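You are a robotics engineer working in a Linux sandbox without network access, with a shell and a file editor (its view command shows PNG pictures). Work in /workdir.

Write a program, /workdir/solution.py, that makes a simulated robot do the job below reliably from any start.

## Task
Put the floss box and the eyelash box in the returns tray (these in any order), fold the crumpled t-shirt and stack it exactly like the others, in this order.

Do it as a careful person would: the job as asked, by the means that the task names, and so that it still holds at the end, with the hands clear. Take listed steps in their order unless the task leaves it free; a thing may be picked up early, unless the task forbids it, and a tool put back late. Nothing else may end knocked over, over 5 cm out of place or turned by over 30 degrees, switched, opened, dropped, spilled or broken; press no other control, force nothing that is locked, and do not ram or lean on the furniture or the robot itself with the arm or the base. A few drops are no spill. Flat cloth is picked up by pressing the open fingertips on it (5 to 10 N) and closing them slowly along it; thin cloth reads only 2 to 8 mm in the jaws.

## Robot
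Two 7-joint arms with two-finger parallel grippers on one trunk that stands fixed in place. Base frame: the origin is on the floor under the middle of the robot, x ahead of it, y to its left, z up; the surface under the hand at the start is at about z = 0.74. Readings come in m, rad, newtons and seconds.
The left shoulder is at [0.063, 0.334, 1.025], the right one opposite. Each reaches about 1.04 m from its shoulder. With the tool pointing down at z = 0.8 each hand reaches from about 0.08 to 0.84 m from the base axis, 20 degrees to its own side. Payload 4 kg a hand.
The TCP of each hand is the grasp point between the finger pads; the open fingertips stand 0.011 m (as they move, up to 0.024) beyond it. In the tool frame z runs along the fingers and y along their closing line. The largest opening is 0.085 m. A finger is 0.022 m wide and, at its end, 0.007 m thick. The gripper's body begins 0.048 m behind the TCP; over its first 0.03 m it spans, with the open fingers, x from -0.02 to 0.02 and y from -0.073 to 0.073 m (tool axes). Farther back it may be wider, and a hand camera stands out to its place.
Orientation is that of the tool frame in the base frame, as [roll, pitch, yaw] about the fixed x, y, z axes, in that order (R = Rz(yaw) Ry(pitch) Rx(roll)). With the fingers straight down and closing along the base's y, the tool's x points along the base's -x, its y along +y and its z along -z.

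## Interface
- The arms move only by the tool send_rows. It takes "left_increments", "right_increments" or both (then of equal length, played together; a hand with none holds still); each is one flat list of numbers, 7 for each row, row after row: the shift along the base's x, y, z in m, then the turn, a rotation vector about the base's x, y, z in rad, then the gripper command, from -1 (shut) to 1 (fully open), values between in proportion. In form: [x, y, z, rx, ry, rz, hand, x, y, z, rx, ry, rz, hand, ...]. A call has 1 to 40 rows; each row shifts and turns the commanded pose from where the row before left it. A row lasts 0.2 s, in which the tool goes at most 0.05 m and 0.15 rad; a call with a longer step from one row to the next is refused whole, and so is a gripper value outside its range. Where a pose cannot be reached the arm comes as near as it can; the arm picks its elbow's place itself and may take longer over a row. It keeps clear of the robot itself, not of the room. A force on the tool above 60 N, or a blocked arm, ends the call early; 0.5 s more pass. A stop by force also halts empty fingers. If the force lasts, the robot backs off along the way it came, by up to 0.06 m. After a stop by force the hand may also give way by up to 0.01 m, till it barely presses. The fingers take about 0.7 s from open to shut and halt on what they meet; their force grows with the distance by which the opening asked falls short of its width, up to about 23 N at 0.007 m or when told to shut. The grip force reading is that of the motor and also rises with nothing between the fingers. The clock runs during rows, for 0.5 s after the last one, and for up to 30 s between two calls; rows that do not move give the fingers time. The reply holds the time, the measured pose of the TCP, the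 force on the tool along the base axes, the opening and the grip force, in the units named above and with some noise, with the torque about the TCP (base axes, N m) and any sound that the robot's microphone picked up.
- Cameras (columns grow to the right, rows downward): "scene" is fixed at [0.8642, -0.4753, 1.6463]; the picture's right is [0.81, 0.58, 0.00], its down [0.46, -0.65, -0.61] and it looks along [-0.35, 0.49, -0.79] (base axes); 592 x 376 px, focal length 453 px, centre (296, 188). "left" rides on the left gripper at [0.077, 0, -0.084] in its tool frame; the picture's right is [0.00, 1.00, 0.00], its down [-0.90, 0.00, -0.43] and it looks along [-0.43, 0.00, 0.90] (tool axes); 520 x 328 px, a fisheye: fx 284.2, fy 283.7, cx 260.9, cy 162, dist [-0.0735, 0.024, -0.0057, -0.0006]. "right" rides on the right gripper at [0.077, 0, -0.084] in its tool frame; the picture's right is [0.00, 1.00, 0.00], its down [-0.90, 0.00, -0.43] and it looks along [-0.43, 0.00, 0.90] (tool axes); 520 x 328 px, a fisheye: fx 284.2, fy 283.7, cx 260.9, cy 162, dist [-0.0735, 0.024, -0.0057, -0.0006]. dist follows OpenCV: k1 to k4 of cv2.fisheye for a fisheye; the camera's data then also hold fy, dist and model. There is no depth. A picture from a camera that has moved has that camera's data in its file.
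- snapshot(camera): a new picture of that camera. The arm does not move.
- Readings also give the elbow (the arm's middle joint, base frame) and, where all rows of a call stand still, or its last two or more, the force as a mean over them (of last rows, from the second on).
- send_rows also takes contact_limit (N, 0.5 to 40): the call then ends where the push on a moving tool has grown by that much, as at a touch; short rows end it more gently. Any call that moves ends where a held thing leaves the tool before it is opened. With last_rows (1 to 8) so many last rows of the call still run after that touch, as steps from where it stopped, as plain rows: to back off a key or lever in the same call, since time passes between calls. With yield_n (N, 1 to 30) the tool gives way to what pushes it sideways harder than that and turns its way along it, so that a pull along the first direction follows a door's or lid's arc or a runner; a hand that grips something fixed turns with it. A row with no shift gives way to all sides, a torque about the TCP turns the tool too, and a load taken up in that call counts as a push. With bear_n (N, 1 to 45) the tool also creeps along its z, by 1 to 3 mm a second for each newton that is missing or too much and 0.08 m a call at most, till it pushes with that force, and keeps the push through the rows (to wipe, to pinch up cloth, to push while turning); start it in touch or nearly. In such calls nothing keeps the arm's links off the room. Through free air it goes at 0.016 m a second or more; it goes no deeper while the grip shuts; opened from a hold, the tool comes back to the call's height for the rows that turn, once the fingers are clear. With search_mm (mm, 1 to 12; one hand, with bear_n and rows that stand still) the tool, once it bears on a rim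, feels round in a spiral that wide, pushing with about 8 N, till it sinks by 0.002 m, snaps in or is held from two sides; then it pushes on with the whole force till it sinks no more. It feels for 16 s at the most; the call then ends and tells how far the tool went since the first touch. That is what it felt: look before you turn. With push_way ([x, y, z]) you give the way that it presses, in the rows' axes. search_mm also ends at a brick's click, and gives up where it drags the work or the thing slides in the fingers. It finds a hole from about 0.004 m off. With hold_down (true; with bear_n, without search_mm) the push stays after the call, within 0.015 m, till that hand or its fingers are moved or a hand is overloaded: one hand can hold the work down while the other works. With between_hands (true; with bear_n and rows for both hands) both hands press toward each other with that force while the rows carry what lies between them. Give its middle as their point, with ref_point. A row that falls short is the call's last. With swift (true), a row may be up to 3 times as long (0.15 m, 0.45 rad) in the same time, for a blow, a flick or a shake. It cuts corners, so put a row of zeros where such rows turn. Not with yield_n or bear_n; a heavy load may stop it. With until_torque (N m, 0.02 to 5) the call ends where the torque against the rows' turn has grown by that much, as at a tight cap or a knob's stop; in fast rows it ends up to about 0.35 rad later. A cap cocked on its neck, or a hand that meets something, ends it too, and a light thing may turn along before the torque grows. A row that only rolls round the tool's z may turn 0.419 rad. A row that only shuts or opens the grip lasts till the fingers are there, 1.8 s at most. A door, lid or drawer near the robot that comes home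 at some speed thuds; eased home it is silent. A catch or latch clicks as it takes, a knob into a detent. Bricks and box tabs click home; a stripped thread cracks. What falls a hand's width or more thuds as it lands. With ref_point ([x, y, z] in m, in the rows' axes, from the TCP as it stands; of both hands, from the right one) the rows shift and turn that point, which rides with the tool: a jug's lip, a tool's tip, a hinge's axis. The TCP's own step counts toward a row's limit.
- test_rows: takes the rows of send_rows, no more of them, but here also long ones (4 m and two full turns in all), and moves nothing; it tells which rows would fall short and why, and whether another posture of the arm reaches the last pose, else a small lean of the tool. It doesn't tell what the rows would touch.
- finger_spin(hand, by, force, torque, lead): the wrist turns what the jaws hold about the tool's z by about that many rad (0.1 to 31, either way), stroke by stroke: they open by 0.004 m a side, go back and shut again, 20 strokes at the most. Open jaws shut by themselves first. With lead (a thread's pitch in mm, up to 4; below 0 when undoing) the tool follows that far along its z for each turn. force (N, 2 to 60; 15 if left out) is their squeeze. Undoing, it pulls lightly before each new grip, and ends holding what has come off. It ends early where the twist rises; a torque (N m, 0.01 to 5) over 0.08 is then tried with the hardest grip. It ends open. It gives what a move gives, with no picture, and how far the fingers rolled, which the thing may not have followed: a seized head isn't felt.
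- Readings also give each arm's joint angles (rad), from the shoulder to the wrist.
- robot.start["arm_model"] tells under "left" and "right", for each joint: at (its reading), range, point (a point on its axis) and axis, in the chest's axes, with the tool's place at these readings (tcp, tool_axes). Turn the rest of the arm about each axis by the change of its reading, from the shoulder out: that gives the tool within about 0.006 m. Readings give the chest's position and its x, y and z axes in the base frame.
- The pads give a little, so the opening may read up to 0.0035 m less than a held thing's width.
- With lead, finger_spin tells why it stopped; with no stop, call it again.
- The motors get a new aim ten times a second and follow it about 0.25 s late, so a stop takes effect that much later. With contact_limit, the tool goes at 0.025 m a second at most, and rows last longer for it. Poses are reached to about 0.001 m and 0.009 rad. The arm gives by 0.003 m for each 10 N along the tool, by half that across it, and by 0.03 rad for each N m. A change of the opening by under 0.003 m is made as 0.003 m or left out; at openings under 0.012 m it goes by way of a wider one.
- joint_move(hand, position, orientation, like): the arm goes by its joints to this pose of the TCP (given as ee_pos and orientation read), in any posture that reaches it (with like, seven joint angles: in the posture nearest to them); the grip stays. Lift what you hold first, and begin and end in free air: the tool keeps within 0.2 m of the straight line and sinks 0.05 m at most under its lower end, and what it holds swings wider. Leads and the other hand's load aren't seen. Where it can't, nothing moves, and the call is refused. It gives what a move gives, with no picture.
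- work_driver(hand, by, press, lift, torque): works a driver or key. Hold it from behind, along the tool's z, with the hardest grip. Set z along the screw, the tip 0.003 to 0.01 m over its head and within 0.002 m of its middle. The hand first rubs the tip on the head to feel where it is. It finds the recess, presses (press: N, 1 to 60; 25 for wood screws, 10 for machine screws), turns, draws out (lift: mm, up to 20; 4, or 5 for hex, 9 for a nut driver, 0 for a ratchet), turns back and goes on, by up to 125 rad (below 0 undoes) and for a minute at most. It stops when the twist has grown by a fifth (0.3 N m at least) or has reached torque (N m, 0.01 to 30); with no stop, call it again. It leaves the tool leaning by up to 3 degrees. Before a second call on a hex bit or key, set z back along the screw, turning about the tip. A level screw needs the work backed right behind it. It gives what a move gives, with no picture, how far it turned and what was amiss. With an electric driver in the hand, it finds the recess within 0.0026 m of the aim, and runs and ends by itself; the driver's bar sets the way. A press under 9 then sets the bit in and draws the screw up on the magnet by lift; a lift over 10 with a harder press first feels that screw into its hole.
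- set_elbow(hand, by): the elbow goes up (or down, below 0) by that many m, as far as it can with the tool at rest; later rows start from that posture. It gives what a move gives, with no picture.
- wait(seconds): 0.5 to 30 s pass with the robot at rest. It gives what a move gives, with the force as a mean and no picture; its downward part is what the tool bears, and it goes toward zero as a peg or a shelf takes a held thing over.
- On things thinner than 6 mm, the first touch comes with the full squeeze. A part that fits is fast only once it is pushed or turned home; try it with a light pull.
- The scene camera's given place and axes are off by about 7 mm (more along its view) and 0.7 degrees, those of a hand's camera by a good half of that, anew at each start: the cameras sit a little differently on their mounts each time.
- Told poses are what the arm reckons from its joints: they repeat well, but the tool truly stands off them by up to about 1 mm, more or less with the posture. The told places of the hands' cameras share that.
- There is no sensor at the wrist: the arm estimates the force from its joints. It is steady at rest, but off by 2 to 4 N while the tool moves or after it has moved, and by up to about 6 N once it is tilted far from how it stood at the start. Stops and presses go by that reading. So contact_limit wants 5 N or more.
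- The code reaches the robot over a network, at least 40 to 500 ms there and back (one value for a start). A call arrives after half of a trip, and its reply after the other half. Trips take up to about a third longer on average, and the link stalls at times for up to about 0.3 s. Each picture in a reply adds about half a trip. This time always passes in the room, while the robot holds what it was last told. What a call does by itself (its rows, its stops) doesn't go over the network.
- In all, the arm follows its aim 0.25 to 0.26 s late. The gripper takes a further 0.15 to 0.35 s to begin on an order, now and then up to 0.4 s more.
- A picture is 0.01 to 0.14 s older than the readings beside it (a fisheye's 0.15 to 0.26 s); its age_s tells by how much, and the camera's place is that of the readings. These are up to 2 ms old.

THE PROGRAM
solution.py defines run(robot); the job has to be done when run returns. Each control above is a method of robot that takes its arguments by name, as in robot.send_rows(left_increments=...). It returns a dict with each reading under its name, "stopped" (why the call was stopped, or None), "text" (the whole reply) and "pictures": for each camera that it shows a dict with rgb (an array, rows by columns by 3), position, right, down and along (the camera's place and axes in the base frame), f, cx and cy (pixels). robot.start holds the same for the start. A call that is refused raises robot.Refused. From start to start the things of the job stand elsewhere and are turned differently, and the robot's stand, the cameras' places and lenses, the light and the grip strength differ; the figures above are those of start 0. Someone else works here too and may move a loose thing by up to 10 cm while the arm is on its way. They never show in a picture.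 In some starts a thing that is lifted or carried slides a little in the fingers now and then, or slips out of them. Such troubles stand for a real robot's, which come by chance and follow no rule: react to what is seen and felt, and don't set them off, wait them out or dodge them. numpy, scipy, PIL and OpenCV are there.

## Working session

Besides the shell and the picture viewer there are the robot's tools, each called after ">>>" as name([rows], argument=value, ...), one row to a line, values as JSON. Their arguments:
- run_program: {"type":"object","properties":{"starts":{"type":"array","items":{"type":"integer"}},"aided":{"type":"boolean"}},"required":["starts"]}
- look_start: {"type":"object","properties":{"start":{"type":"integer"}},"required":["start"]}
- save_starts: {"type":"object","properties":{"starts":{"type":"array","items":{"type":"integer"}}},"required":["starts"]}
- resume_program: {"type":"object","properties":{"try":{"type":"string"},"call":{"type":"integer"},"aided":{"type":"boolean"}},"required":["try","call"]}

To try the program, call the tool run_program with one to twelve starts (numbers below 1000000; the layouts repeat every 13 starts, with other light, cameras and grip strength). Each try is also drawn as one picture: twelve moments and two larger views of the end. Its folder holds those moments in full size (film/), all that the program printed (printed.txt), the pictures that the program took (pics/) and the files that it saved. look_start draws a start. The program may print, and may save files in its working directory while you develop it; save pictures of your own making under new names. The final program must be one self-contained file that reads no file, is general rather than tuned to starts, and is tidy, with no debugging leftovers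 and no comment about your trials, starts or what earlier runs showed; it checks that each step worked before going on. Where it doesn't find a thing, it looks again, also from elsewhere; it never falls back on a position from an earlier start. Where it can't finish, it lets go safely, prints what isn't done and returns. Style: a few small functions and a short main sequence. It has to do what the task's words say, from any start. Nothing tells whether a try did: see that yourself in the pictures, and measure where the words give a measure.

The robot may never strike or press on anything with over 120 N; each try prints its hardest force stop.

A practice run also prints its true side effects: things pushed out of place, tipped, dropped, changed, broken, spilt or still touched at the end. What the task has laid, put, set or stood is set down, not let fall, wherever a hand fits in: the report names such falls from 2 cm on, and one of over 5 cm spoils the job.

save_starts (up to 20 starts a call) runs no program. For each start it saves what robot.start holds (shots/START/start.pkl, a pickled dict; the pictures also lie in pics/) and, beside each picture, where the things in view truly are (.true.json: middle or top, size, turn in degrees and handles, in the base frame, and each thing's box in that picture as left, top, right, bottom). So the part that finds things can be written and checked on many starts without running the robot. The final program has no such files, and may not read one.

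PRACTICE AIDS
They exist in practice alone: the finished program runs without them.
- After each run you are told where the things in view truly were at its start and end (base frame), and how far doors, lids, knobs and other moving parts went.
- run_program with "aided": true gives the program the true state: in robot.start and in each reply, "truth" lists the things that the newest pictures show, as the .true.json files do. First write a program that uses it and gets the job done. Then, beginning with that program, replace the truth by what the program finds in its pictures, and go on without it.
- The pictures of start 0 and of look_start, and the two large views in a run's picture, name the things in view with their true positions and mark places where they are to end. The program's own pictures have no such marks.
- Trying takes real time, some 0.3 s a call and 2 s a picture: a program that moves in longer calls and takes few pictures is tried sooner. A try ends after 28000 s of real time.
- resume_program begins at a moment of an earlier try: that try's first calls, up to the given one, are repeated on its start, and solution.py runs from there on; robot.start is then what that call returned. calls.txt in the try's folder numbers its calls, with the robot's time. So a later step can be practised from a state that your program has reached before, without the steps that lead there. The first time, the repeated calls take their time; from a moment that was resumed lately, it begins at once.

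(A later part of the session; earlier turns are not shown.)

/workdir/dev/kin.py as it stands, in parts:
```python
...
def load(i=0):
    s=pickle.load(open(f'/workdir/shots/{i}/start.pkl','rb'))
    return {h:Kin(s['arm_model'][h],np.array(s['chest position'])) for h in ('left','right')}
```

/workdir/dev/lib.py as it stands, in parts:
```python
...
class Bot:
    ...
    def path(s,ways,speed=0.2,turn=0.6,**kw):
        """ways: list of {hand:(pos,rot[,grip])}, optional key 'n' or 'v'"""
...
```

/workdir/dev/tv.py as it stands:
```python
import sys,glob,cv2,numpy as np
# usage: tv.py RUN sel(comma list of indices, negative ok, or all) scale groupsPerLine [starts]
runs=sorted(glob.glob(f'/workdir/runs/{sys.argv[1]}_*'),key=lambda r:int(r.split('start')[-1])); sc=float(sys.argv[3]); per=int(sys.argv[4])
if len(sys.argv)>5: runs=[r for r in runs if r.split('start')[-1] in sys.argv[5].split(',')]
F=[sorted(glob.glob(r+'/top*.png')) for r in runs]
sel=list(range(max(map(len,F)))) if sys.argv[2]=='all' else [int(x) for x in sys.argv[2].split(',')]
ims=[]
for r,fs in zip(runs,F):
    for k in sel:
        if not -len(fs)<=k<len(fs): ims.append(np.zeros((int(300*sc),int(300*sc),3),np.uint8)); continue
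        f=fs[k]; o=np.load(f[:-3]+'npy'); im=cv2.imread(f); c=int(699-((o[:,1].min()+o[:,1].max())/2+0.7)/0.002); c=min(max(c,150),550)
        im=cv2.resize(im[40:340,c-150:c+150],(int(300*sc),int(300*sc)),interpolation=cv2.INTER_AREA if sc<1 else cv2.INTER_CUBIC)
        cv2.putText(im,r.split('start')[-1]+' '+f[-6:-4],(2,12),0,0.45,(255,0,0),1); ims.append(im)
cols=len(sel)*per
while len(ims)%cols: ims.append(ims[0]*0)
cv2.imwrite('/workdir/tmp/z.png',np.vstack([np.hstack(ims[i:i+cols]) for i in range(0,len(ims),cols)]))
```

>>> run_program(starts=[2,3,4,6,10,9,13,14,18,20,21,25], aided=true)

```text
start 2: the program ran to its end; ended at 298 s after 157 calls; force stops 0; side effects: none; picture: runs/034_start2/film.png
truly, at the start (base frame, m): floss box middle [0.573, 0.348, 0.752], turned 25.0 degrees; returns top [0.758, 0.358, 0.744], turned -56.0 degrees; eyelash box middle [0.572, -0.317, 0.75], turned -167.0 degrees; pink t-shirt middle [0.672, 0.094, 0.752], its own corners (two of the hem, then the upper outer ends) [[0.812, 0.171, 0.763], [0.619, 0.092, 0.771], [0.637, -0.148, 0.741], [0.544, 0.169, 0.753]], the middle of its top edge [0.728, 0.088, 0.742], 42% lying open; returns tray middle [0.758, 0.358, 0.76], turned -56.0 degrees; folded pink t-shirt middle [0.849, -0.242, 0.792], turned -80.0 degrees; folded pink t-shirt middle [0.849, -0.237, 0.771], turned -79.0 degrees; folded pink t-shirt middle [0.857, -0.242, 0.75], turned -81.0 degrees
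truly, at the end (base frame, m): floss box middle [0.607, 0.44, 0.752], turned 24.0 degrees; returns top [0.758, 0.358, 0.744], turned -56.0 degrees; eyelash box middle [0.728, 0.337, 0.754], turned -146.0 degrees; pink t-shirt middle [0.837, -0.25, 0.817], its own corners (two of the hem, then the upper outer ends) [[0.907, -0.211, 0.809], [0.918, -0.259, 0.812], [0.905, -0.231, 0.812], [0.9, -0.243, 0.822]], the middle of its top edge [0.947, -0.24, 0.804], 26% lying open; folded pink t-shirt middle [0.849, -0.242, 0.792], turned -80.0 degrees; folded pink t-shirt middle [0.849, -0.237, 0.771], turned -79.0 degrees; folded pink t-shirt middle [0.857, -0.242, 0.75], turned -81.0 degrees; returns tray middle [0.758, 0.358, 0.76], turned -56.0 degrees

start 3: the program ran to its end; ended at 214 s after 95 calls; force stops 0; side effects: none; picture: runs/034_start3/film.png
truly, at the start (base frame, m): floss box middle [0.562, 0.297, 0.752], turned -5.0 degrees; returns top [0.746, 0.31, 0.744], turned -76.0 degrees; eyelash box middle [0.604, -0.387, 0.75], turned -173.0 degrees; pink t-shirt middle [0.701, 0.046, 0.752], its own corners (two of the hem, then the upper outer ends) [[0.856, 0.083, 0.762], [0.649, 0.058, 0.771], [0.603, -0.178, 0.741], [0.597, 0.153, 0.753]], the middle of its top edge [0.753, 0.026, 0.742], 42% lying open; returns tray middle [0.746, 0.31, 0.76], turned -76.0 degrees
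truly, at the end (base frame, m): floss box middle [0.758, 0.286, 0.756], turned 95.0 degrees; returns top [0.714, 0.322, 0.744], turned -85.0 degrees; eyelash box middle [0.677, 0.3, 0.754], turned -176.0 degrees; pink t-shirt middle [0.638, -0.178, 0.764], its own corners (two of the hem, then the upper outer ends) [[0.567, -0.225, 0.772], [0.601, -0.207, 0.756], [0.701, -0.184, 0.741], [0.578, -0.2, 0.741]], the middle of its top edge [0.624, -0.076, 0.742], 23% lying open; folded pink t-shirt middle [0.872, -0.253, 0.792], turned -107.0 degrees; folded pink t-shirt middle [0.869, -0.257, 0.771], turned -106.0 degrees; folded pink t-shirt middle [0.873, -0.262, 0.75], turned -108.0 degrees; returns tray middle [0.714, 0.322, 0.76], turned -85.0 degrees
Not done: the cloth is not in the fingers

start 4: the program ran to its end; ended at 153 s after 78 calls; force stops 0; side effects: none; picture: runs/034_start4/film.png
truly, at the start (base frame, m): floss box middle [0.588, 0.247, 0.752], turned -18.0 degrees; returns top [0.753, 0.304, 0.744], turned -64.0 degrees; eyelash box middle [0.616, -0.31, 0.75], turned 159.0 degrees; pink t-shirt middle [0.743, 0.032, 0.752], its own corners (two of the hem, then the upper outer ends) [[0.894, 0.083, 0.762], [0.69, 0.04, 0.771], [0.666, -0.2, 0.741], [0.63, 0.129, 0.753]], the middle of its top edge [0.797, 0.017, 0.742], 42% lying open; returns tray middle [0.753, 0.304, 0.76], turned -64.0 degrees
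truly, at the end (base frame, m): floss box middle [0.78, 0.32, 0.756], turned 116.0 degrees; returns top [0.753, 0.304, 0.744], turned -64.0 degrees; eyelash box middle [0.715, 0.284, 0.754], turned -154.0 degrees; pink t-shirt middle [0.781, 0.008, 0.751], its own corners (two of the hem, then the upper outer ends) [[0.601, 0.148, 0.742], [0.657, -0.152, 0.742], [0.835, -0.223, 0.743], [0.781, 0.217, 0.743]], the middle of its top edge [0.799, 0.003, 0.746], 56% lying open; returns tray middle [0.753, 0.304, 0.76], turned -64.0 degrees; folded pink t-shirt middle [0.856, -0.404, 0.792], turned -79.0 degrees; folded pink t-shirt middle [0.856, -0.399, 0.771], turned -78.0 degrees; folded pink t-shirt middle [0.864, -0.403, 0.75], turned -81.0 degrees
Not done: the cloth is not in the fingers

start 6: the program ran to its end; ended at 313 s after 151 calls; force stops 0; side effects: none; picture: runs/034_start6/film.png
truly, at the start (base frame, m): floss box middle [0.574, 0.383, 0.752], turned -17.0 degrees; returns top [0.742, 0.448, 0.744], turned -115.0 degrees; eyelash box middle [0.598, -0.225, 0.75], turned 175.0 degrees; pink t-shirt middle [0.707, 0.141, 0.752], its own corners (two of the hem, then the upper outer ends) [[0.858, 0.189, 0.762], [0.654, 0.148, 0.771], [0.628, -0.091, 0.741], [0.595, 0.238, 0.753]], the middle of its top edge [0.761, 0.125, 0.742], 42% lying open; returns tray middle [0.742, 0.448, 0.76], turned -115.0 degrees
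truly, at the end (base frame, m): floss box middle [0.778, 0.432, 0.756], turned 65.0 degrees; returns top [0.742, 0.448, 0.744], turned -115.0 degrees; eyelash box middle [0.704, 0.466, 0.754], turned -25.0 degrees; pink t-shirt middle [0.818, -0.286, 0.816], its own corners (two of the hem, then the upper outer ends) [[0.871, -0.26, 0.824], [0.92, -0.302, 0.801], [0.9, -0.406, 0.751], [0.875, -0.3, 0.809]], the middle of its top edge [0.925, -0.308, 0.798], 29% lying open; folded pink t-shirt middle [0.8, -0.289, 0.792], turned -98.0 degrees; folded pink t-shirt middle [0.8, -0.294, 0.771], turned -97.0 degrees; folded pink t-shirt middle [0.805, -0.303, 0.75], turned -99.0 degrees; returns tray middle [0.742, 0.448, 0.76], turned -115.0 degrees

start 10: the program ran to its end; ended at 277 s after 151 calls; force stops 0; side effects: none; picture: runs/034_start10/film.png
truly, at the start (base frame, m): floss box middle [0.578, 0.235, 0.752], turned -15.0 degrees; returns top [0.739, 0.258, 0.744], turned -108.0 degrees; eyelash box middle [0.573, -0.362, 0.75], turned 164.0 degrees; pink t-shirt middle [0.743, -0.013, 0.752], its own corners (two of the hem, then the upper outer ends) [[0.876, 0.074, 0.763], [0.69, -0.019, 0.771], [0.726, -0.257, 0.741], [0.61, 0.053, 0.753]], the middle of its top edge [0.799, -0.015, 0.742], 42% lying open; returns tray middle [0.739, 0.258, 0.76], turned -108.0 degrees; folded pink t-shirt middle [0.76, -0.456, 0.792], turned -85.0 degrees; folded pink t-shirt middle [0.761, -0.452, 0.771], turned -84.0 degrees
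truly, at the end (base frame, m): floss box middle [0.778, 0.245, 0.756], turned 72.0 degrees; returns top [0.739, 0.258, 0.744], turned -108.0 degrees; eyelash box middle [0.703, 0.27, 0.754], turned -18.0 degrees; pink t-shirt middle [0.736, -0.453, 0.815], its own corners (two of the hem, then the upper outer ends) [[0.812, -0.421, 0.813], [0.826, -0.466, 0.812], [0.793, -0.41, 0.814], [0.798, -0.482, 0.827]], the middle of its top edge [0.845, -0.427, 0.804], 27% lying open; folded pink t-shirt middle [0.76, -0.456, 0.792], turned -85.0 degrees; folded pink t-shirt middle [0.761, -0.452, 0.771], turned -84.0 degrees; folded pink t-shirt middle [0.768, -0.459, 0.75], turned -87.0 degrees; returns tray middle [0.739, 0.258, 0.76], turned -108.0 degrees

start 9: the program ran to its end; ended at 277 s after 151 calls; force stops 0; side effects: none; picture: runs/034_start9/film.png
truly, at the start (base frame, m): floss box middle [0.563, 0.392, 0.752], turned 8.0 degrees; returns top [0.753, 0.48, 0.744], turned -81.0 degrees; eyelash box middle [0.567, -0.233, 0.75], turned 164.0 degrees; pink t-shirt middle [0.652, 0.161, 0.752], its own corners (two of the hem, then the upper outer ends) [[0.773, 0.264, 0.763], [0.6, 0.148, 0.771], [0.666, -0.083, 0.741], [0.511, 0.209, 0.753]], the middle of its top edge [0.708, 0.166, 0.742], 41% lying open; returns tray middle [0.753, 0.48, 0.76], turned -81.0 degrees
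truly, at the end (base frame, m): floss box middle [0.794, 0.487, 0.756], turned 98.0 degrees; returns top [0.753, 0.48, 0.744], turned -81.0 degrees; eyelash box middle [0.714, 0.472, 0.754], turned -171.0 degrees; pink t-shirt middle [0.838, -0.278, 0.817], its own corners (two of the hem, then the upper outer ends) [[0.896, -0.24, 0.806], [0.894, -0.251, 0.822], [0.883, -0.235, 0.828], [0.906, -0.236, 0.819]], the middle of its top edge [0.941, -0.251, 0.812], 27% lying open; folded pink t-shirt middle [0.845, -0.267, 0.792], turned -56.0 degrees; folded pink t-shirt middle [0.843, -0.272, 0.771], turned -55.0 degrees; folded pink t-shirt middle [0.852, -0.274, 0.75], turned -57.0 degrees; returns tray middle [0.753, 0.48, 0.76], turned -81.0 degrees

start 13: the program ran to its end; ended at 274 s after 139 calls; force stops 0; side effects: none; picture: runs/034_start13/film.png
truly, at the start (base frame, m): floss box middle [0.592, 0.32, 0.752], turned 15.0 degrees; returns top [0.767, 0.358, 0.744], turned -89.0 degrees; eyelash box middle [0.583, -0.277, 0.75], turned -165.0 degrees; pink t-shirt middle [0.746, 0.118, 0.752], its own corners (two of the hem, then the upper outer ends) [[0.893, 0.18, 0.762], [0.693, 0.121, 0.771], [0.688, -0.119, 0.741], [0.626, 0.206, 0.753]], the middle of its top edge [0.801, 0.107, 0.742], 42% lying open; returns tray middle [0.767, 0.358, 0.76], turned -89.0 degrees
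truly, at the end (base frame, m): floss box middle [0.809, 0.36, 0.756], turned 91.0 degrees; returns top [0.767, 0.358, 0.744], turned -89.0 degrees; eyelash box middle [0.727, 0.357, 0.754], turned -179.0 degrees; pink t-shirt middle [0.821, -0.271, 0.816], its own corners (two of the hem, then the upper outer ends) [[0.91, -0.277, 0.812], [0.894, -0.305, 0.807], [0.898, -0.284, 0.811], [0.882, -0.312, 0.817]], the middle of its top edge [0.921, -0.325, 0.804], 29% lying open; folded pink t-shirt middle [0.824, -0.273, 0.792], turned -111.0 degrees; folded pink t-shirt middle [0.821, -0.273, 0.771], turned -110.0 degrees; folded pink t-shirt middle [0.825, -0.278, 0.75], turned -112.0 degrees; returns tray middle [0.767, 0.358, 0.76], turned -89.0 degrees

start 14: the program ran to its end; ended at 118 s after 67 calls; force stops 0; side effects: none; picture: runs/034_start14/film.png
truly, at the start (base frame, m): floss box middle [0.56, 0.291, 0.752], turned -7.0 degrees; returns top [0.754, 0.329, 0.744], turned -75.0 degrees; eyelash box middle [0.607, -0.238, 0.75], turned 172.0 degrees; pink t-shirt middle [0.715, 0.03, 0.752], its own corners (two of the hem, then the upper outer ends) [[0.812, 0.156, 0.763], [0.667, 0.007, 0.771], [0.78, -0.206, 0.741], [0.568, 0.048, 0.753]], the middle of its top edge [0.769, 0.047, 0.742], 42% lying open; returns tray middle [0.754, 0.329, 0.76], turned -75.0 degrees
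truly, at the end (base frame, m): floss box middle [0.791, 0.345, 0.756], turned 106.0 degrees; returns top [0.754, 0.329, 0.744], turned -75.0 degrees; eyelash box middle [0.715, 0.321, 0.754], turned -164.0 degrees; pink t-shirt middle [0.715, 0.03, 0.752], its own corners (two of the hem, then the upper outer ends) [[0.815, 0.152, 0.757], [0.667, 0.007, 0.771], [0.78, -0.206, 0.741], [0.568, 0.048, 0.752]], the middle of its top edge [0.769, 0.047, 0.742], 41% lying open; folded pink t-shirt middle [0.82, -0.365, 0.792], turned -102.0 degrees; returns tray middle [0.754, 0.329, 0.76], turned -75.0 degrees; folded pink t-shirt middle [0.816, -0.371, 0.771], turned -101.0 degrees; folded pink t-shirt middle [0.821, -0.374, 0.75], turned -104.0 degrees
Not done: a hand did not reach its place

start 18: the program ran to its end; ended at 206 s after 90 calls; force stops 0; side effects: none; picture: runs/034_start18/film.png
truly, at the start (base frame, m): floss box middle [0.583, 0.322, 0.752], turned -11.0 degrees; returns top [0.747, 0.352, 0.744], turned -57.0 degrees; eyelash box middle [0.573, -0.231, 0.75], turned -143.0 degrees; pink t-shirt middle [0.677, 0.02, 0.752], its own corners (two of the hem, then the upper outer ends) [[0.791, 0.131, 0.763], [0.626, 0.004, 0.771], [0.708, -0.222, 0.741], [0.533, 0.058, 0.753]], the middle of its top edge [0.732, 0.03, 0.742], 42% lying open; returns tray middle [0.747, 0.352, 0.76], turned -57.0 degrees
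truly, at the end (base frame, m): floss box middle [0.78, 0.373, 0.756], turned 122.0 degrees; returns top [0.747, 0.352, 0.744], turned -57.0 degrees; eyelash box middle [0.713, 0.336, 0.754], turned -148.0 degrees; pink t-shirt middle [0.76, -0.032, 0.751], its own corners (two of the hem, then the upper outer ends) [[0.831, 0.232, 0.742], [0.643, 0.037, 0.755], [0.784, -0.208, 0.761], [0.61, 0.059, 0.741]], the middle of its top edge [0.715, -0.179, 0.742], 48% lying open; folded pink t-shirt middle [0.806, -0.359, 0.792], turned -88.0 degrees; folded pink t-shirt middle [0.81, -0.359, 0.771], turned -84.0 degrees; folded pink t-shirt middle [0.807, -0.401, 0.75], turned -95.0 degrees; returns tray middle [0.747, 0.352, 0.76], turned -57.0 degrees
Not done: a move was stopped: stopped in row 3 (right hand): the arm was blocked (hand on something outside); the commanded pose is now the measured one

start 20: the program ran to its end; ended at 207 s after 137 calls; force stops 0; side effects: none; picture: runs/034_start20/film.png
truly, at the start (base frame, m): floss box middle [0.569, 0.292, 0.752], turned -9.0 degrees; returns top [0.726, 0.322, 0.744], turned -91.0 degrees; eyelash box middle [0.625, -0.354, 0.75], turned -159.0 degrees; pink t-shirt middle [0.698, 0.085, 0.752], its own corners (two of the hem, then the upper outer ends) [[0.841, 0.155, 0.763], [0.645, 0.086, 0.771], [0.652, -0.155, 0.741], [0.574, 0.167, 0.753]], the middle of its top edge [0.754, 0.077, 0.742], 42% lying open; returns tray middle [0.726, 0.322, 0.76], turned -91.0 degrees
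truly, at the end (base frame, m): floss box middle [0.569, 0.292, 0.752], turned -9.0 degrees; returns top [0.726, 0.322, 0.744], turned -91.0 degrees; eyelash box middle [0.625, -0.354, 0.75], turned -159.0 degrees; pink t-shirt middle [0.698, 0.085, 0.752], its own corners (two of the hem, then the upper outer ends) [[0.841, 0.155, 0.763], [0.645, 0.086, 0.771], [0.652, -0.155, 0.741], [0.574, 0.167, 0.753]], the middle of its top edge [0.754, 0.077, 0.742], 42% lying open; folded pink t-shirt middle [0.821, -0.31, 0.792], turned -88.0 degrees; folded pink t-shirt middle [0.822, -0.308, 0.771], turned -87.0 degrees; folded pink t-shirt middle [0.827, -0.315, 0.75], turned -90.0 degrees
Not done: the eyelash box did not get into the tray

start 21: the program ran to its end; ended at 366 s after 151 calls; force stops 0; side effects: none; picture: runs/034_start21/film.png
truly, at the start (base frame, m): floss box middle [0.552, 0.221, 0.752], turned -20.0 degrees; returns top [0.719, 0.387, 0.744], turned -89.0 degrees; eyelash box middle [0.6, -0.345, 0.75], turned -172.0 degrees; pink t-shirt middle [0.77, 0.035, 0.752], its own corners (two of the hem, then the upper outer ends) [[0.924, 0.075, 0.763], [0.717, 0.046, 0.771], [0.677, -0.191, 0.741], [0.664, 0.14, 0.753]], the middle of its top edge [0.822, 0.016, 0.742], 42% lying open; returns tray middle [0.719, 0.387, 0.76], turned -89.0 degrees
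truly, at the end (base frame, m): floss box middle [0.763, 0.386, 0.756], turned 90.0 degrees; returns top [0.719, 0.387, 0.744], turned -89.0 degrees; eyelash box middle [0.684, 0.387, 0.754], turned -180.0 degrees; pink t-shirt middle [0.846, -0.28, 0.816], its own corners (two of the hem, then the upper outer ends) [[0.914, -0.286, 0.809], [0.899, -0.328, 0.805], [0.908, -0.326, 0.804], [0.917, -0.316, 0.809]], the middle of its top edge [0.947, -0.332, 0.804], 30% lying open; folded pink t-shirt middle [0.865, -0.284, 0.792], turned -112.0 degrees; folded pink t-shirt middle [0.862, -0.283, 0.771], turned -111.0 degrees; folded pink t-shirt middle [0.866, -0.289, 0.75], turned -113.0 degrees; returns tray middle [0.719, 0.387, 0.76], turned -89.0 degrees

start 25: the program ran to its end; ended at 313 s after 151 calls; force stops 0; side effects: none; picture: runs/034_start25/film.png
truly, at the start (base frame, m): floss box middle [0.604, 0.231, 0.752], turned -15.0 degrees; returns top [0.728, 0.4, 0.744], turned -92.0 degrees; eyelash box middle [0.571, -0.399, 0.75], turned 153.0 degrees; pink t-shirt middle [0.658, 0.046, 0.752], its own corners (two of the hem, then the upper outer ends) [[0.799, 0.119, 0.763], [0.604, 0.045, 0.771], [0.617, -0.196, 0.741], [0.532, 0.124, 0.753]], the middle of its top edge [0.713, 0.039, 0.742], 42% lying open; returns tray middle [0.728, 0.4, 0.76], turned -92.0 degrees; folded pink t-shirt middle [0.829, -0.346, 0.792], turned -122.0 degrees; folded pink t-shirt middle [0.826, -0.341, 0.771], turned -121.0 degrees; folded pink t-shirt middle [0.828, -0.349, 0.75], turned -123.0 degrees
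truly, at the end (base frame, m): floss box middle [0.767, 0.4, 0.756], turned 88.0 degrees; returns top [0.728, 0.4, 0.744], turned -92.0 degrees; eyelash box middle [0.69, 0.406, 0.754], turned 178.0 degrees; pink t-shirt middle [0.839, -0.357, 0.819], its own corners (two of the hem, then the upper outer ends) [[0.95, -0.362, 0.808], [0.9, -0.43, 0.809], [0.918, -0.357, 0.812], [0.901, -0.411, 0.828]], the middle of its top edge [0.89, -0.45, 0.817], 24% lying open; folded pink t-shirt middle [0.829, -0.345, 0.792], turned -122.0 degrees; folded pink t-shirt middle [0.826, -0.341, 0.771], turned -121.0 degrees; folded pink t-shirt middle [0.828, -0.349, 0.75], turned -123.0 degrees; returns tray middle [0.728, 0.4, 0.76], turned -92.0 degrees
```

```bash
cd /workdir; python3 dev/summ.py 034; L(){ grep -v "^ \|mean force\|snap\|end real\|collar\|\] P \|fit returns" runs/034_start$1/log.txt | sed 's/array//g' | cut -c1-${2:-230}; }; echo == 2; L 2 | grep -A14 "fit floss" | tail -22 | head -12; echo == 20; L 20 | sed -n 9,24p; for s in 3 4 14 18; do echo == $s; L $s | grep -v "fit \|\] box" | sed -n 3,18p; done; grep -h "\] box" runs/034*/log.txt | cut -d']' -f2 | tr '\n' ';'
```

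```text
   2 L2  TOP 25 36 46 43 strip [0.445 0.201] packet [0.224 0.234] w 0.184..0.226
      corners [[82, 93], [-76, 83], [-83, -82], [71, -126]] neck [97, -15] hem [[63, 20], [65, -29]] seen [-0.11  -0.119] [0.104 0.091]
   3 L3  TOP 48 62 34 strip 
   4 L4  TOP 48 41 strip 
   6 L6  TOP 28 49 48 44 strip [0.446 0.172] packet [0.24  0.205] w 0.17..0.2
      corners [[97, 110], [-94, 79], [-75, -55], [113, -113]] neck [125, -2] hem [[65, 38], [120, 4]] seen [-0.11  -0.103] [0.137 0.106]
   9 L9  TOP 28 45 54 41 strip [0.446 0.17 ] packet [0.221 0.202] w 0.168..0.2
      corners [[96, 79], [-96, 77], [-122, -76], [80, -111]] neck [89, -40] hem [[57, -6], [50, -14]] seen [-0.124 -0.109] [0.106 0.086]
  10 L10 TOP 28 41 41 35 strip [0.44  0.173] packet [0.221 0.192] w 0.172..0.186
      corners [[68, 109], [-133, 75], [-109, -87], [91, -73]] neck [87, 21] hem [[55, 30], [65, -16]] seen [-0.128 -0.087] [0.104 0.106]
  13 L0  TOP 23 41 43 34 strip [0.442 0.18 ] packet [0.234 0.216] w 0.172..0.214
      corners [[-84, 84], [-106, -75], [83, -120], [96, 100]] neck [109, -14] hem [[82, 27], [77, -5]] seen [-0.116 -0.118] [0.12  0.104]
  14 L1  TOP 48 strip 
  18 L5  TOP 48 42 34 57 strip 
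  20 L7  TOP  strip 
  21 L8  TOP 32 40 41 35 strip [0.445 0.18 ] packet [0.229 0.222] w 0.174..0.218
      corners [[-89, 81], [-122, -83], [56, -118], [83, 105]] neck [94, -14] hem [[46, 17], [48, -28]] seen [-0.127 -0.115] [0.109 0.106]
  25 L12 TOP 24 39 59 60 strip [0.445 0.178] packet [0.236 0.196] w 0.178..0.192
      corners [[-74, 74], [-107, -27], [87, -121], [112, 62]] neck [107, -56] hem [[111, 51], [105, -34]] seen [-0.107 -0.114] [0.129 0.085]
== 2
[41 80s] fit floss box 0.69 [0.58  0.346] -66.0
[43 86s] fit floss box 0.89 [0.574 0.348] -66.0
[46 91s] box 0.0411 0.0
[48 98s] box 0.0411 0.0
[53 103s] fit floss box 0.22 [0.716 0.354] -63.0
[55 105s] fit floss box 0.07 [0.724 0.296] -90.0
[57 108s] fit floss box 0.09 [0.724 0.302] -90.0
[59 110s] fit floss box 0.87 [0.728 0.338] -57.0
[62 113s] top00 own [[0.812, 0.17, 0.763], [0.619, 0.092, 0.771], [0.637, -0.148, 0.741], [0.544, 0.169, 0.753]] neck [0.728, 0.088, 0.742] open 0.42 TOP 0.788
[62 113s] hem [0.601 0.013] 8.1 0.26 [0.202 0.164] 0.287 0.0605
[62 113s] tips [[ 0.542       0.178     ]
[66 123s] hold {'left': (0.0037, [0.6, 1.4, 10.1], 8.0), 'right': (0.0037, [-2.4, -0.7, 10.8], 33.9)}
== 20
[17 33s] fit eyelash box 0.25 [ 0.682 -0.508] -90.0
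[17 33s] fit eyelash box 0.31 [0.48  0.532] 80.0
[19 41s] fit eyelash box 0.25 [0.466 0.17 ] -90.0
[21 44s] fit eyelash box 0.68 [0.4   0.612] 0.0
[23 48s] fit eyelash box 0.17 [0.56 0.64] 86.0
[25 51s] fit eyelash box 0.16 [0.414 0.476] 5.0
[27 54s] fit eyelash box 0.25 [0.464 0.55 ] -90.0
[29 56s] fit eyelash box 0.25 [0.464 0.666] -90.0
[31 58s] fit eyelash box 0.16 [0.416 0.476] 6.0
[33 61s] fit eyelash box 0.25 [0.464 0.168] 89.0
[35 64s] fit eyelash box 0.68 [0.4   0.612] 0.0
[37 69s] fit eyelash box 0.18 [0.558 0.606] -90.0
[39 71s] fit eyelash box 0.16 [0.402 0.474] 5.0
[41 73s] fit eyelash box 0.25 [0.448 0.568] 3.0
[43 76s] fit eyelash box 0.25 [0.466 0.666] -90.0
[45 78s] fit eyelash box 0.16 [0.402 0.474] 5.0
== 3
[56 116s] top00 own [[0.856, 0.083, 0.763], [0.649, 0.058, 0.771], [0.603, -0.178, 0.741], [0.597, 0.153, 0.753]] neck [0.753, 0.026, 0.742] open 0.42 TOP 0.788
[56 116s] hem [ 0.608 -0.014] 0.0 0.253 [0.186 0.164] 0.302 0.06
[56 116s] tips [[ 0.59799999  0.15800001]
[60 125s] hold {'left': (0.0036, [0.8, 3.7, 9.6], 25.7), 'right': (0.0039, [-2.3, 0.5, 8.3], 25.8)}
[63 132s] hold {'left': (0.0031, [-0.6, 0.0, 0.8], 25.9), 'right': (0.0039, [0.1, 2.1, -0.3], 26.7)}
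[69 142s] top01 own [[0.628, 0.18, 0.742], [0.642, -0.115, 0.744], [0.79, -0.155, 0.801], [0.776, 0.241, 0.768]] neck [0.789, 0.035, 0.746] open 0.55 TOP 0.802
[69 142s] hem [0.601 0.024] 2.5 0.306 [0.134 0.128] 0.258 0.0803
[73 153s] hold {'left': (0.0021, [-0.2, 0.8, 6.3], 25.6), 'right': (0.0029, [-0.4, 2.5, 3.7], 11.7)}
[75 158s] hold {'left': (0.0021, [-2.4, -0.3, 1.1], 25.9), 'right': (0.0029, [0.9, 2.4, -1.8], 11.7)}
[81 168s] top02 own [[0.534, 0.175, 0.742], [0.538, -0.047, 0.742], [0.81, -0.086, 0.741], [0.812, 0.202, 0.745]] neck [0.922, 0.07, 0.742] open 0.84 TOP 0.774
[81 168s] hem [0.503 0.062] 2.6 0.27 [0.118 0.113] 0.427 0.126
[81 168s] tips [[0.86199999 0.236     ]
[83 175s] short {'left': (([0.845, 0.228, 0.762]), ([0.855, 0.232, 0.789]), [0.117, 1.143, -0.108, 0.88, 0.293, 0.677, -0.326]), 'right': (([0.508, 0.155, 0.759]), ([0.507, 0.154, 0.76 ]), [0.768, 1.124, -0.148, 0.915, 0.15, 1.11,
[86 182s] hold {'left': (0.0684, [2.3, 0.5, 27.4], 6.2), 'right': (0.0044, [0.0, 0.0, 10.3], 7.6)}
[87 187s] short {'left': (([0.588, 0.19 , 1.157]), ([0.577, 0.19 , 1.128]), [0.148, 0.319, -0.237, 1.269, 0.178, 1.26, -0.401]), 'right': (([ 0.588, -0.15 ,  1.157]), ([ 0.586, -0.151,  1.148]), [0.255, 0.368, -0.237, 1.143, 0.246
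[90 191s] hold {'left': (0.0, [-0.2, 0.7, 0.6], 21.1), 'right': (0.0039, [-0.2, 1.3, -1.0], 7.3)}
== 4
[55 108s] top00 own [[0.894, 0.083, 0.762], [0.69, 0.04, 0.771], [0.666, -0.2, 0.741], [0.63, 0.129, 0.753]] neck [0.797, 0.017, 0.742] open 0.42 TOP 0.788
[55 108s] hem [ 0.661 -0.032] -1.9 0.264 [0.197 0.164] 0.281 0.0583
[55 108s] tips [[ 0.63800001  0.146     ]
[59 118s] hold {'left': (0.0032, [0.0, -0.2, 9.4], 34.0), 'right': (0.0051, [2.1, 1.8, 6.2], 7.1)}
[62 124s] hold {'left': (0.0032, [0.6, -2.5, -0.4], 34.2), 'right': (0.0051, [1.2, 5.6, -1.1], 8.5)}
[69 137s] top01 own [[0.612, 0.163, 0.742], [0.653, -0.155, 0.747], [0.836, -0.22, 0.744], [0.787, 0.221, 0.743]] neck [0.8, 0.008, 0.746] open 0.57 TOP 0.781
[69 137s] hem [ 0.616 -0.003] 6.6 0.313 [0.155 0.135] 0.267 0.0815
[73 144s] hold {'left': (0.0, [1.9, -1.0, 4.3], 25.2), 'right': (0.0019, [-0.8, -0.6, 4.3], 33.5)}
== 14
[58 105s] top00 own [[0.813, 0.156, 0.763], [0.667, 0.007, 0.771], [0.78, -0.206, 0.741], [0.568, 0.048, 0.753]] neck [0.769, 0.047, 0.742] open 0.42 TOP 0.788
[58 105s] hem [ 0.68  -0.061] 24.3 0.234 [0.195 0.165] 0.264 0.06
[58 105s] tips (([0.84399998, 0.204     ]), ([ 0.77600002, -0.212     ])) -17.283547442747732 {'left': (([0.836, 0.195]), ([180., -25.,   0.])), 'right': (([ 0.773, -0.2  ]), ([180., -25.,   0.]))}
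[60 109s] short {'left': (([0.828, 0.195, 0.762]), ([0.828, 0.195, 0.766]), [0.182, 1.129, -0.056, 0.976, 0.22, 0.616, -0.344]), 'right': (([ 0.765, -0.2  ,  0.762]), ([ 0.768, -0.197,  0.778]), [0.223, 0.983, -0.019, 1.285, 0.305
[61 110s] short {'left': (([0.828, 0.195, 0.762]), ([0.828, 0.194, 0.765]), [0.187, 1.131, -0.051, 0.977, 0.22, 0.609, -0.356]), 'right': (([ 0.765, -0.2  ,  0.762]), ([ 0.769, -0.196,  0.774]), [0.223, 0.99, -0.019, 1.286, 0.3, 0
[66 118s] short {'right': (([ 0.769, -0.197,  0.95 ]), ([ 0.762, -0.204,  0.926]), [0.136, 0.78, -0.136, 1.18, 0.236, 0.77, -0.351])}
== 18
[44 102s] top00 own [[0.791, 0.131, 0.763], [0.626, 0.004, 0.771], [0.708, -0.222, 0.741], [0.533, 0.058, 0.753]] neck [0.732, 0.03, 0.742] open 0.42 TOP 0.788
[44 102s] hem [ 0.624 -0.066] 16.5 0.226 [0.191 0.154] 0.269 0.0594
[44 102s] tips [[ 0.52600002  0.058     ]
[48 115s] hold {'left': (0.0027, [-1.5, 2.7, 9.3], 44.4), 'right': (0.0053, [-0.3, 1.9, 10.9], 6.0)}
[51 122s] hold {'left': (0.0027, [-1.2, 0.3, -0.7], 43.5), 'right': (0.0053, [1.0, 4.4, 0.4], 5.8)}
[57 134s] top01 own [[0.625, 0.168, 0.754], [0.611, -0.125, 0.743], [0.809, -0.235, 0.741], [0.796, 0.215, 0.748]] neck [0.789, -0.003, 0.746] open 0.59 TOP 0.782
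[57 134s] hem [0.595 0.01 ] -4.4 0.305 [0.151 0.122] 0.267 0.0852
[61 142s] hold {'left': (0.0015, [-1.3, -0.8, 4.5], 43.9), 'right': (0.0015, [-0.1, 1.5, 4.3], 44.0)}
[63 148s] hold {'left': (0.0015, [-2.3, 1.0, -1.8], 43.8), 'right': (0.0015, [-1.3, 0.9, 1.4], 43.8)}
[69 160s] top02 own [[0.52, 0.167, 0.748], [0.536, -0.046, 0.742], [0.839, -0.084, 0.741], [0.811, 0.204, 0.741]] neck [0.94, 0.041, 0.743] open 0.85 TOP 0.774
[69 160s] hem [0.515 0.045] -0.8 0.28 [0.131 0.127] 0.435 0.1283
[69 160s] tips [[ 0.514       0.17200001]
[73 169s] hold {'left': (0.0023, [-1.9, 0.5, 9.5], 41.7), 'right': (0.0042, [0.4, 0.3, 10.9], 43.9)}
[76 177s] hold {'left': (0.0023, [-2.0, 1.1, -1.2], 41.7), 'right': (0.0034, [0.9, 1.0, 0.0], 43.5)}
[82 188s] top03 own [[0.833, 0.232, 0.742], [0.643, 0.037, 0.755], [0.786, -0.208, 0.761], [0.61, 0.059, 0.741]] neck [0.715, -0.179, 0.742] open 0.47 TOP 0.797
[82 188s] hem [ 0.652 -0.08 ] 14.9 0.314 [0.159 0.078] 0.271 0.0677
 box 0.0493 11.7; box 0.0493 11.9; box 0.0493 11.9; box 0.0493 11.7; box 0.0444 14.2; box 0.0444 13.9; box 0.0496 8.8; box 0.0496 9.1; box 0.0448 9.8; box 0.0448 9.3; box 0.0496 6.4; box 0.0496 5.9; box 0.0496 6.0; box 0.0496 5.3; box 0.045 7.5; box 0.045 8.1; box 0.049 12.4; box 0.049 12.2; box 0.0445 12.5; box 0.0445 12.7; box 0.0496 11.1; box 0.0493 11.6; box 0.0493 11.9; box 0.0493 11.7; box 0.0411 0.0; box 0.0411 0.0; box 0.0496 10.1; box 0.0491 13.0; box 0.0496 11.4; box 0.0496 11.0; box 0.0443 11.3; box 0.0443 12.0; box 0.0495 7.7; box 0.0495 7.9; box 0.0495 7.8; box 0.0495 8.0; box 0.0449 7.2; box 0.0449 7.7; box 0.0497 7.3; box 0.0497 7.2; box 0.0497 7.2; box 0.0497 7.7; box 0.0447 6.9; box 0.0447 7.3; box 0.0496 9.2; box 0.0496 9.1; box 0.0496 8.8; box 0.0496 8.7; box 0.0448 7.3; box 0.0448 7.5; box 0.0496 8.0;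 box 0.0496 8.2; box 0.0496 8.4; box 0.0496 8.2; box 0.0449 9.6; box 0.0449 9.4; box 0.0495 8.3; box 0.0495 8.1; box 0.0495 7.8; box 0.0495 8.4; box 0.0449 8.5; box 0.0449 8.2;
```

```bash
cd /workdir; cat > dev/over.py <<'E'
import cv2,numpy as np,sys,glob,os
run=sys.argv[1]; S=sys.argv[2].split(','); sel=sys.argv[3] if len(sys.argv)>3 else '0,1,2,3,4,5'
os.system(f'python3 /workdir/dev/tv.py {run} {sel} 0.55 1 {sys.argv[2]}')
a=cv2.imread('/workdir/tmp/z.png'); R=[]
for s in sorted(map(int,S)):
    f=f'/workdir/runs/{run}_start{s}/side.png'
    R.append(cv2.resize(cv2.imread(f),(660,165),interpolation=cv2.INTER_AREA) if os.path.exists(f) else np.zeros((165,660,3),np.uint8))
cv2.imwrite('/workdir/tmp/z.png',np.hstack([a,np.vstack(R)]))
E
python3 dev/over.py 034 2,3,4,6,9,10,13,18,21,25
```

```text
(no output)
```

View /workdir/tmp/z.png

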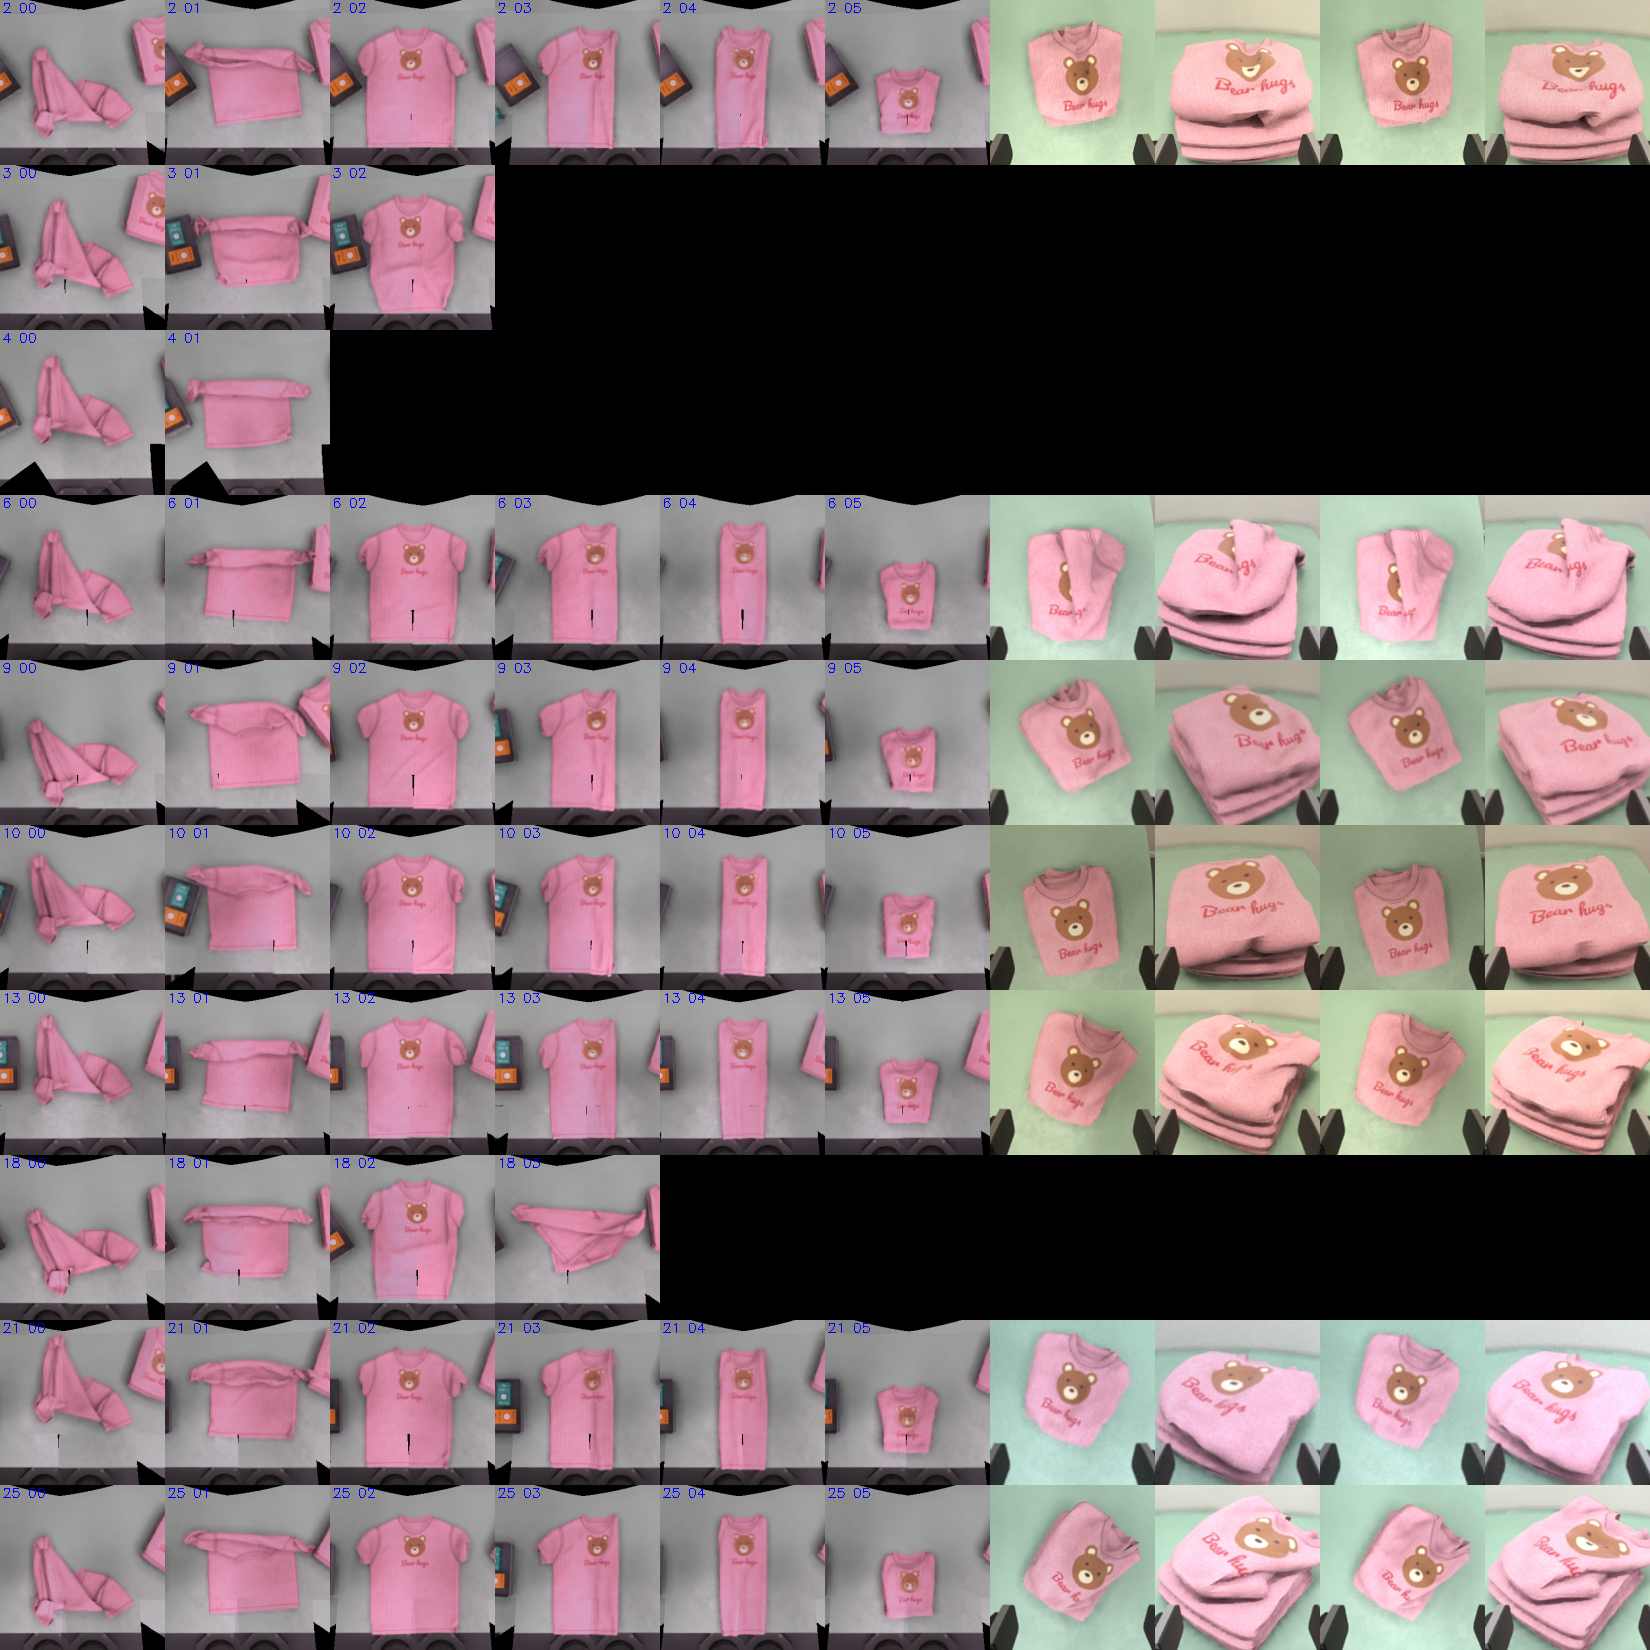

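```bash
cd /workdir; cat > dev/hang.py <<'E'
import cv2,numpy as np,glob,sys,re
R=[]; k=int(sys.argv[1]); cols=int(sys.argv[2])
for r in sys.argv[3:]:
  for d in sorted(glob.glob(f'/workdir/runs/{r}_*'),key=lambda r:int(r.split('start')[-1])):
    log=open(d+'/log.txt').read()
    if 'stacked' not in log: continue
    fs=sorted(glob.glob(d+'/pics/*_scene.png')); im=cv2.imread(fs[k]); import json; c=json.load(open(fs[k][:-3]+'json'))
    p=[float(x) for x in re.findall(r'-?\d+\.?\d*',re.findall(r'\] packet (.*)',log)[-1])][:2]
    v=np.array([p[0]+0.05,p[1],0.88])-c['position']; u=(c['cx']+c['f']*(v@c['right'])/(v@c['along']),c['cy']+c['f']*(v@c['down'])/(v@c['along']))
    im=np.pad(im,((100,100),(100,100),(0,0)))[int(u[1]):int(u[1])+190,int(u[0])+10:int(u[0])+190].copy()
    P=re.search(r"'o3': ([\d.]+)",log).group(1); cv2.putText(im,d.split('/')[-1].replace('start','')+' '+P,(2,12),0,0.45,(255,0,0),1); R.append(im)
while len(R)%cols: R.append(R[0]*0)
cv2.imwrite('/workdir/tmp/z.png',np.vstack([np.hstack(R[i:i+cols]) for i in range(0,len(R),cols)]))
E
python3 dev/hang.py -2 8 033 034; python3 - <<'E'
import cv2,numpy as np,glob
a=cv2.imread('tmp/z.png')
R=[cv2.imread(f) for f in sorted(glob.glob('runs/034_start20/pics/*_right.png'))[1:3]+sorted(glob.glob('runs/034_start20/pics/*_left.png'))[1:2]]
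b=cv2.resize(np.hstack(R),(a.shape[1],303)); cv2.imwrite('tmp/z.png',np.vstack([a,b]))
E
grep "fit eyelash\|pile" runs/034_start20/log.txt | head -10
```

```text
[17 33s] pile [ 0.818 -0.312] 2.3 [0.223 0.185] 0.795 [0.101 0.108]
[17 33s] fit eyelash box 0.49 [0.4  0.67] -86.0
[17 33s] fit eyelash box 0.25 [0.558 0.15 ] -90.0
[17 33s] fit eyelash box 0.25 [0.658 0.488] 0.0
[17 33s] fit eyelash box 0.49 [ 0.628 -0.352] -68.0
[17 33s] fit eyelash box 0.25 [ 0.63  -0.328] 25.0
[17 33s] fit eyelash box 0.55 [ 0.624 -0.358] -69.0
[17 33s] fit eyelash box 0.25 [ 0.682 -0.508] -90.0
[17 33s] fit eyelash box 0.31 [0.48  0.532] 80.0
[19 41s] fit eyelash box 0.25 [0.466 0.17 ] -90.0
```

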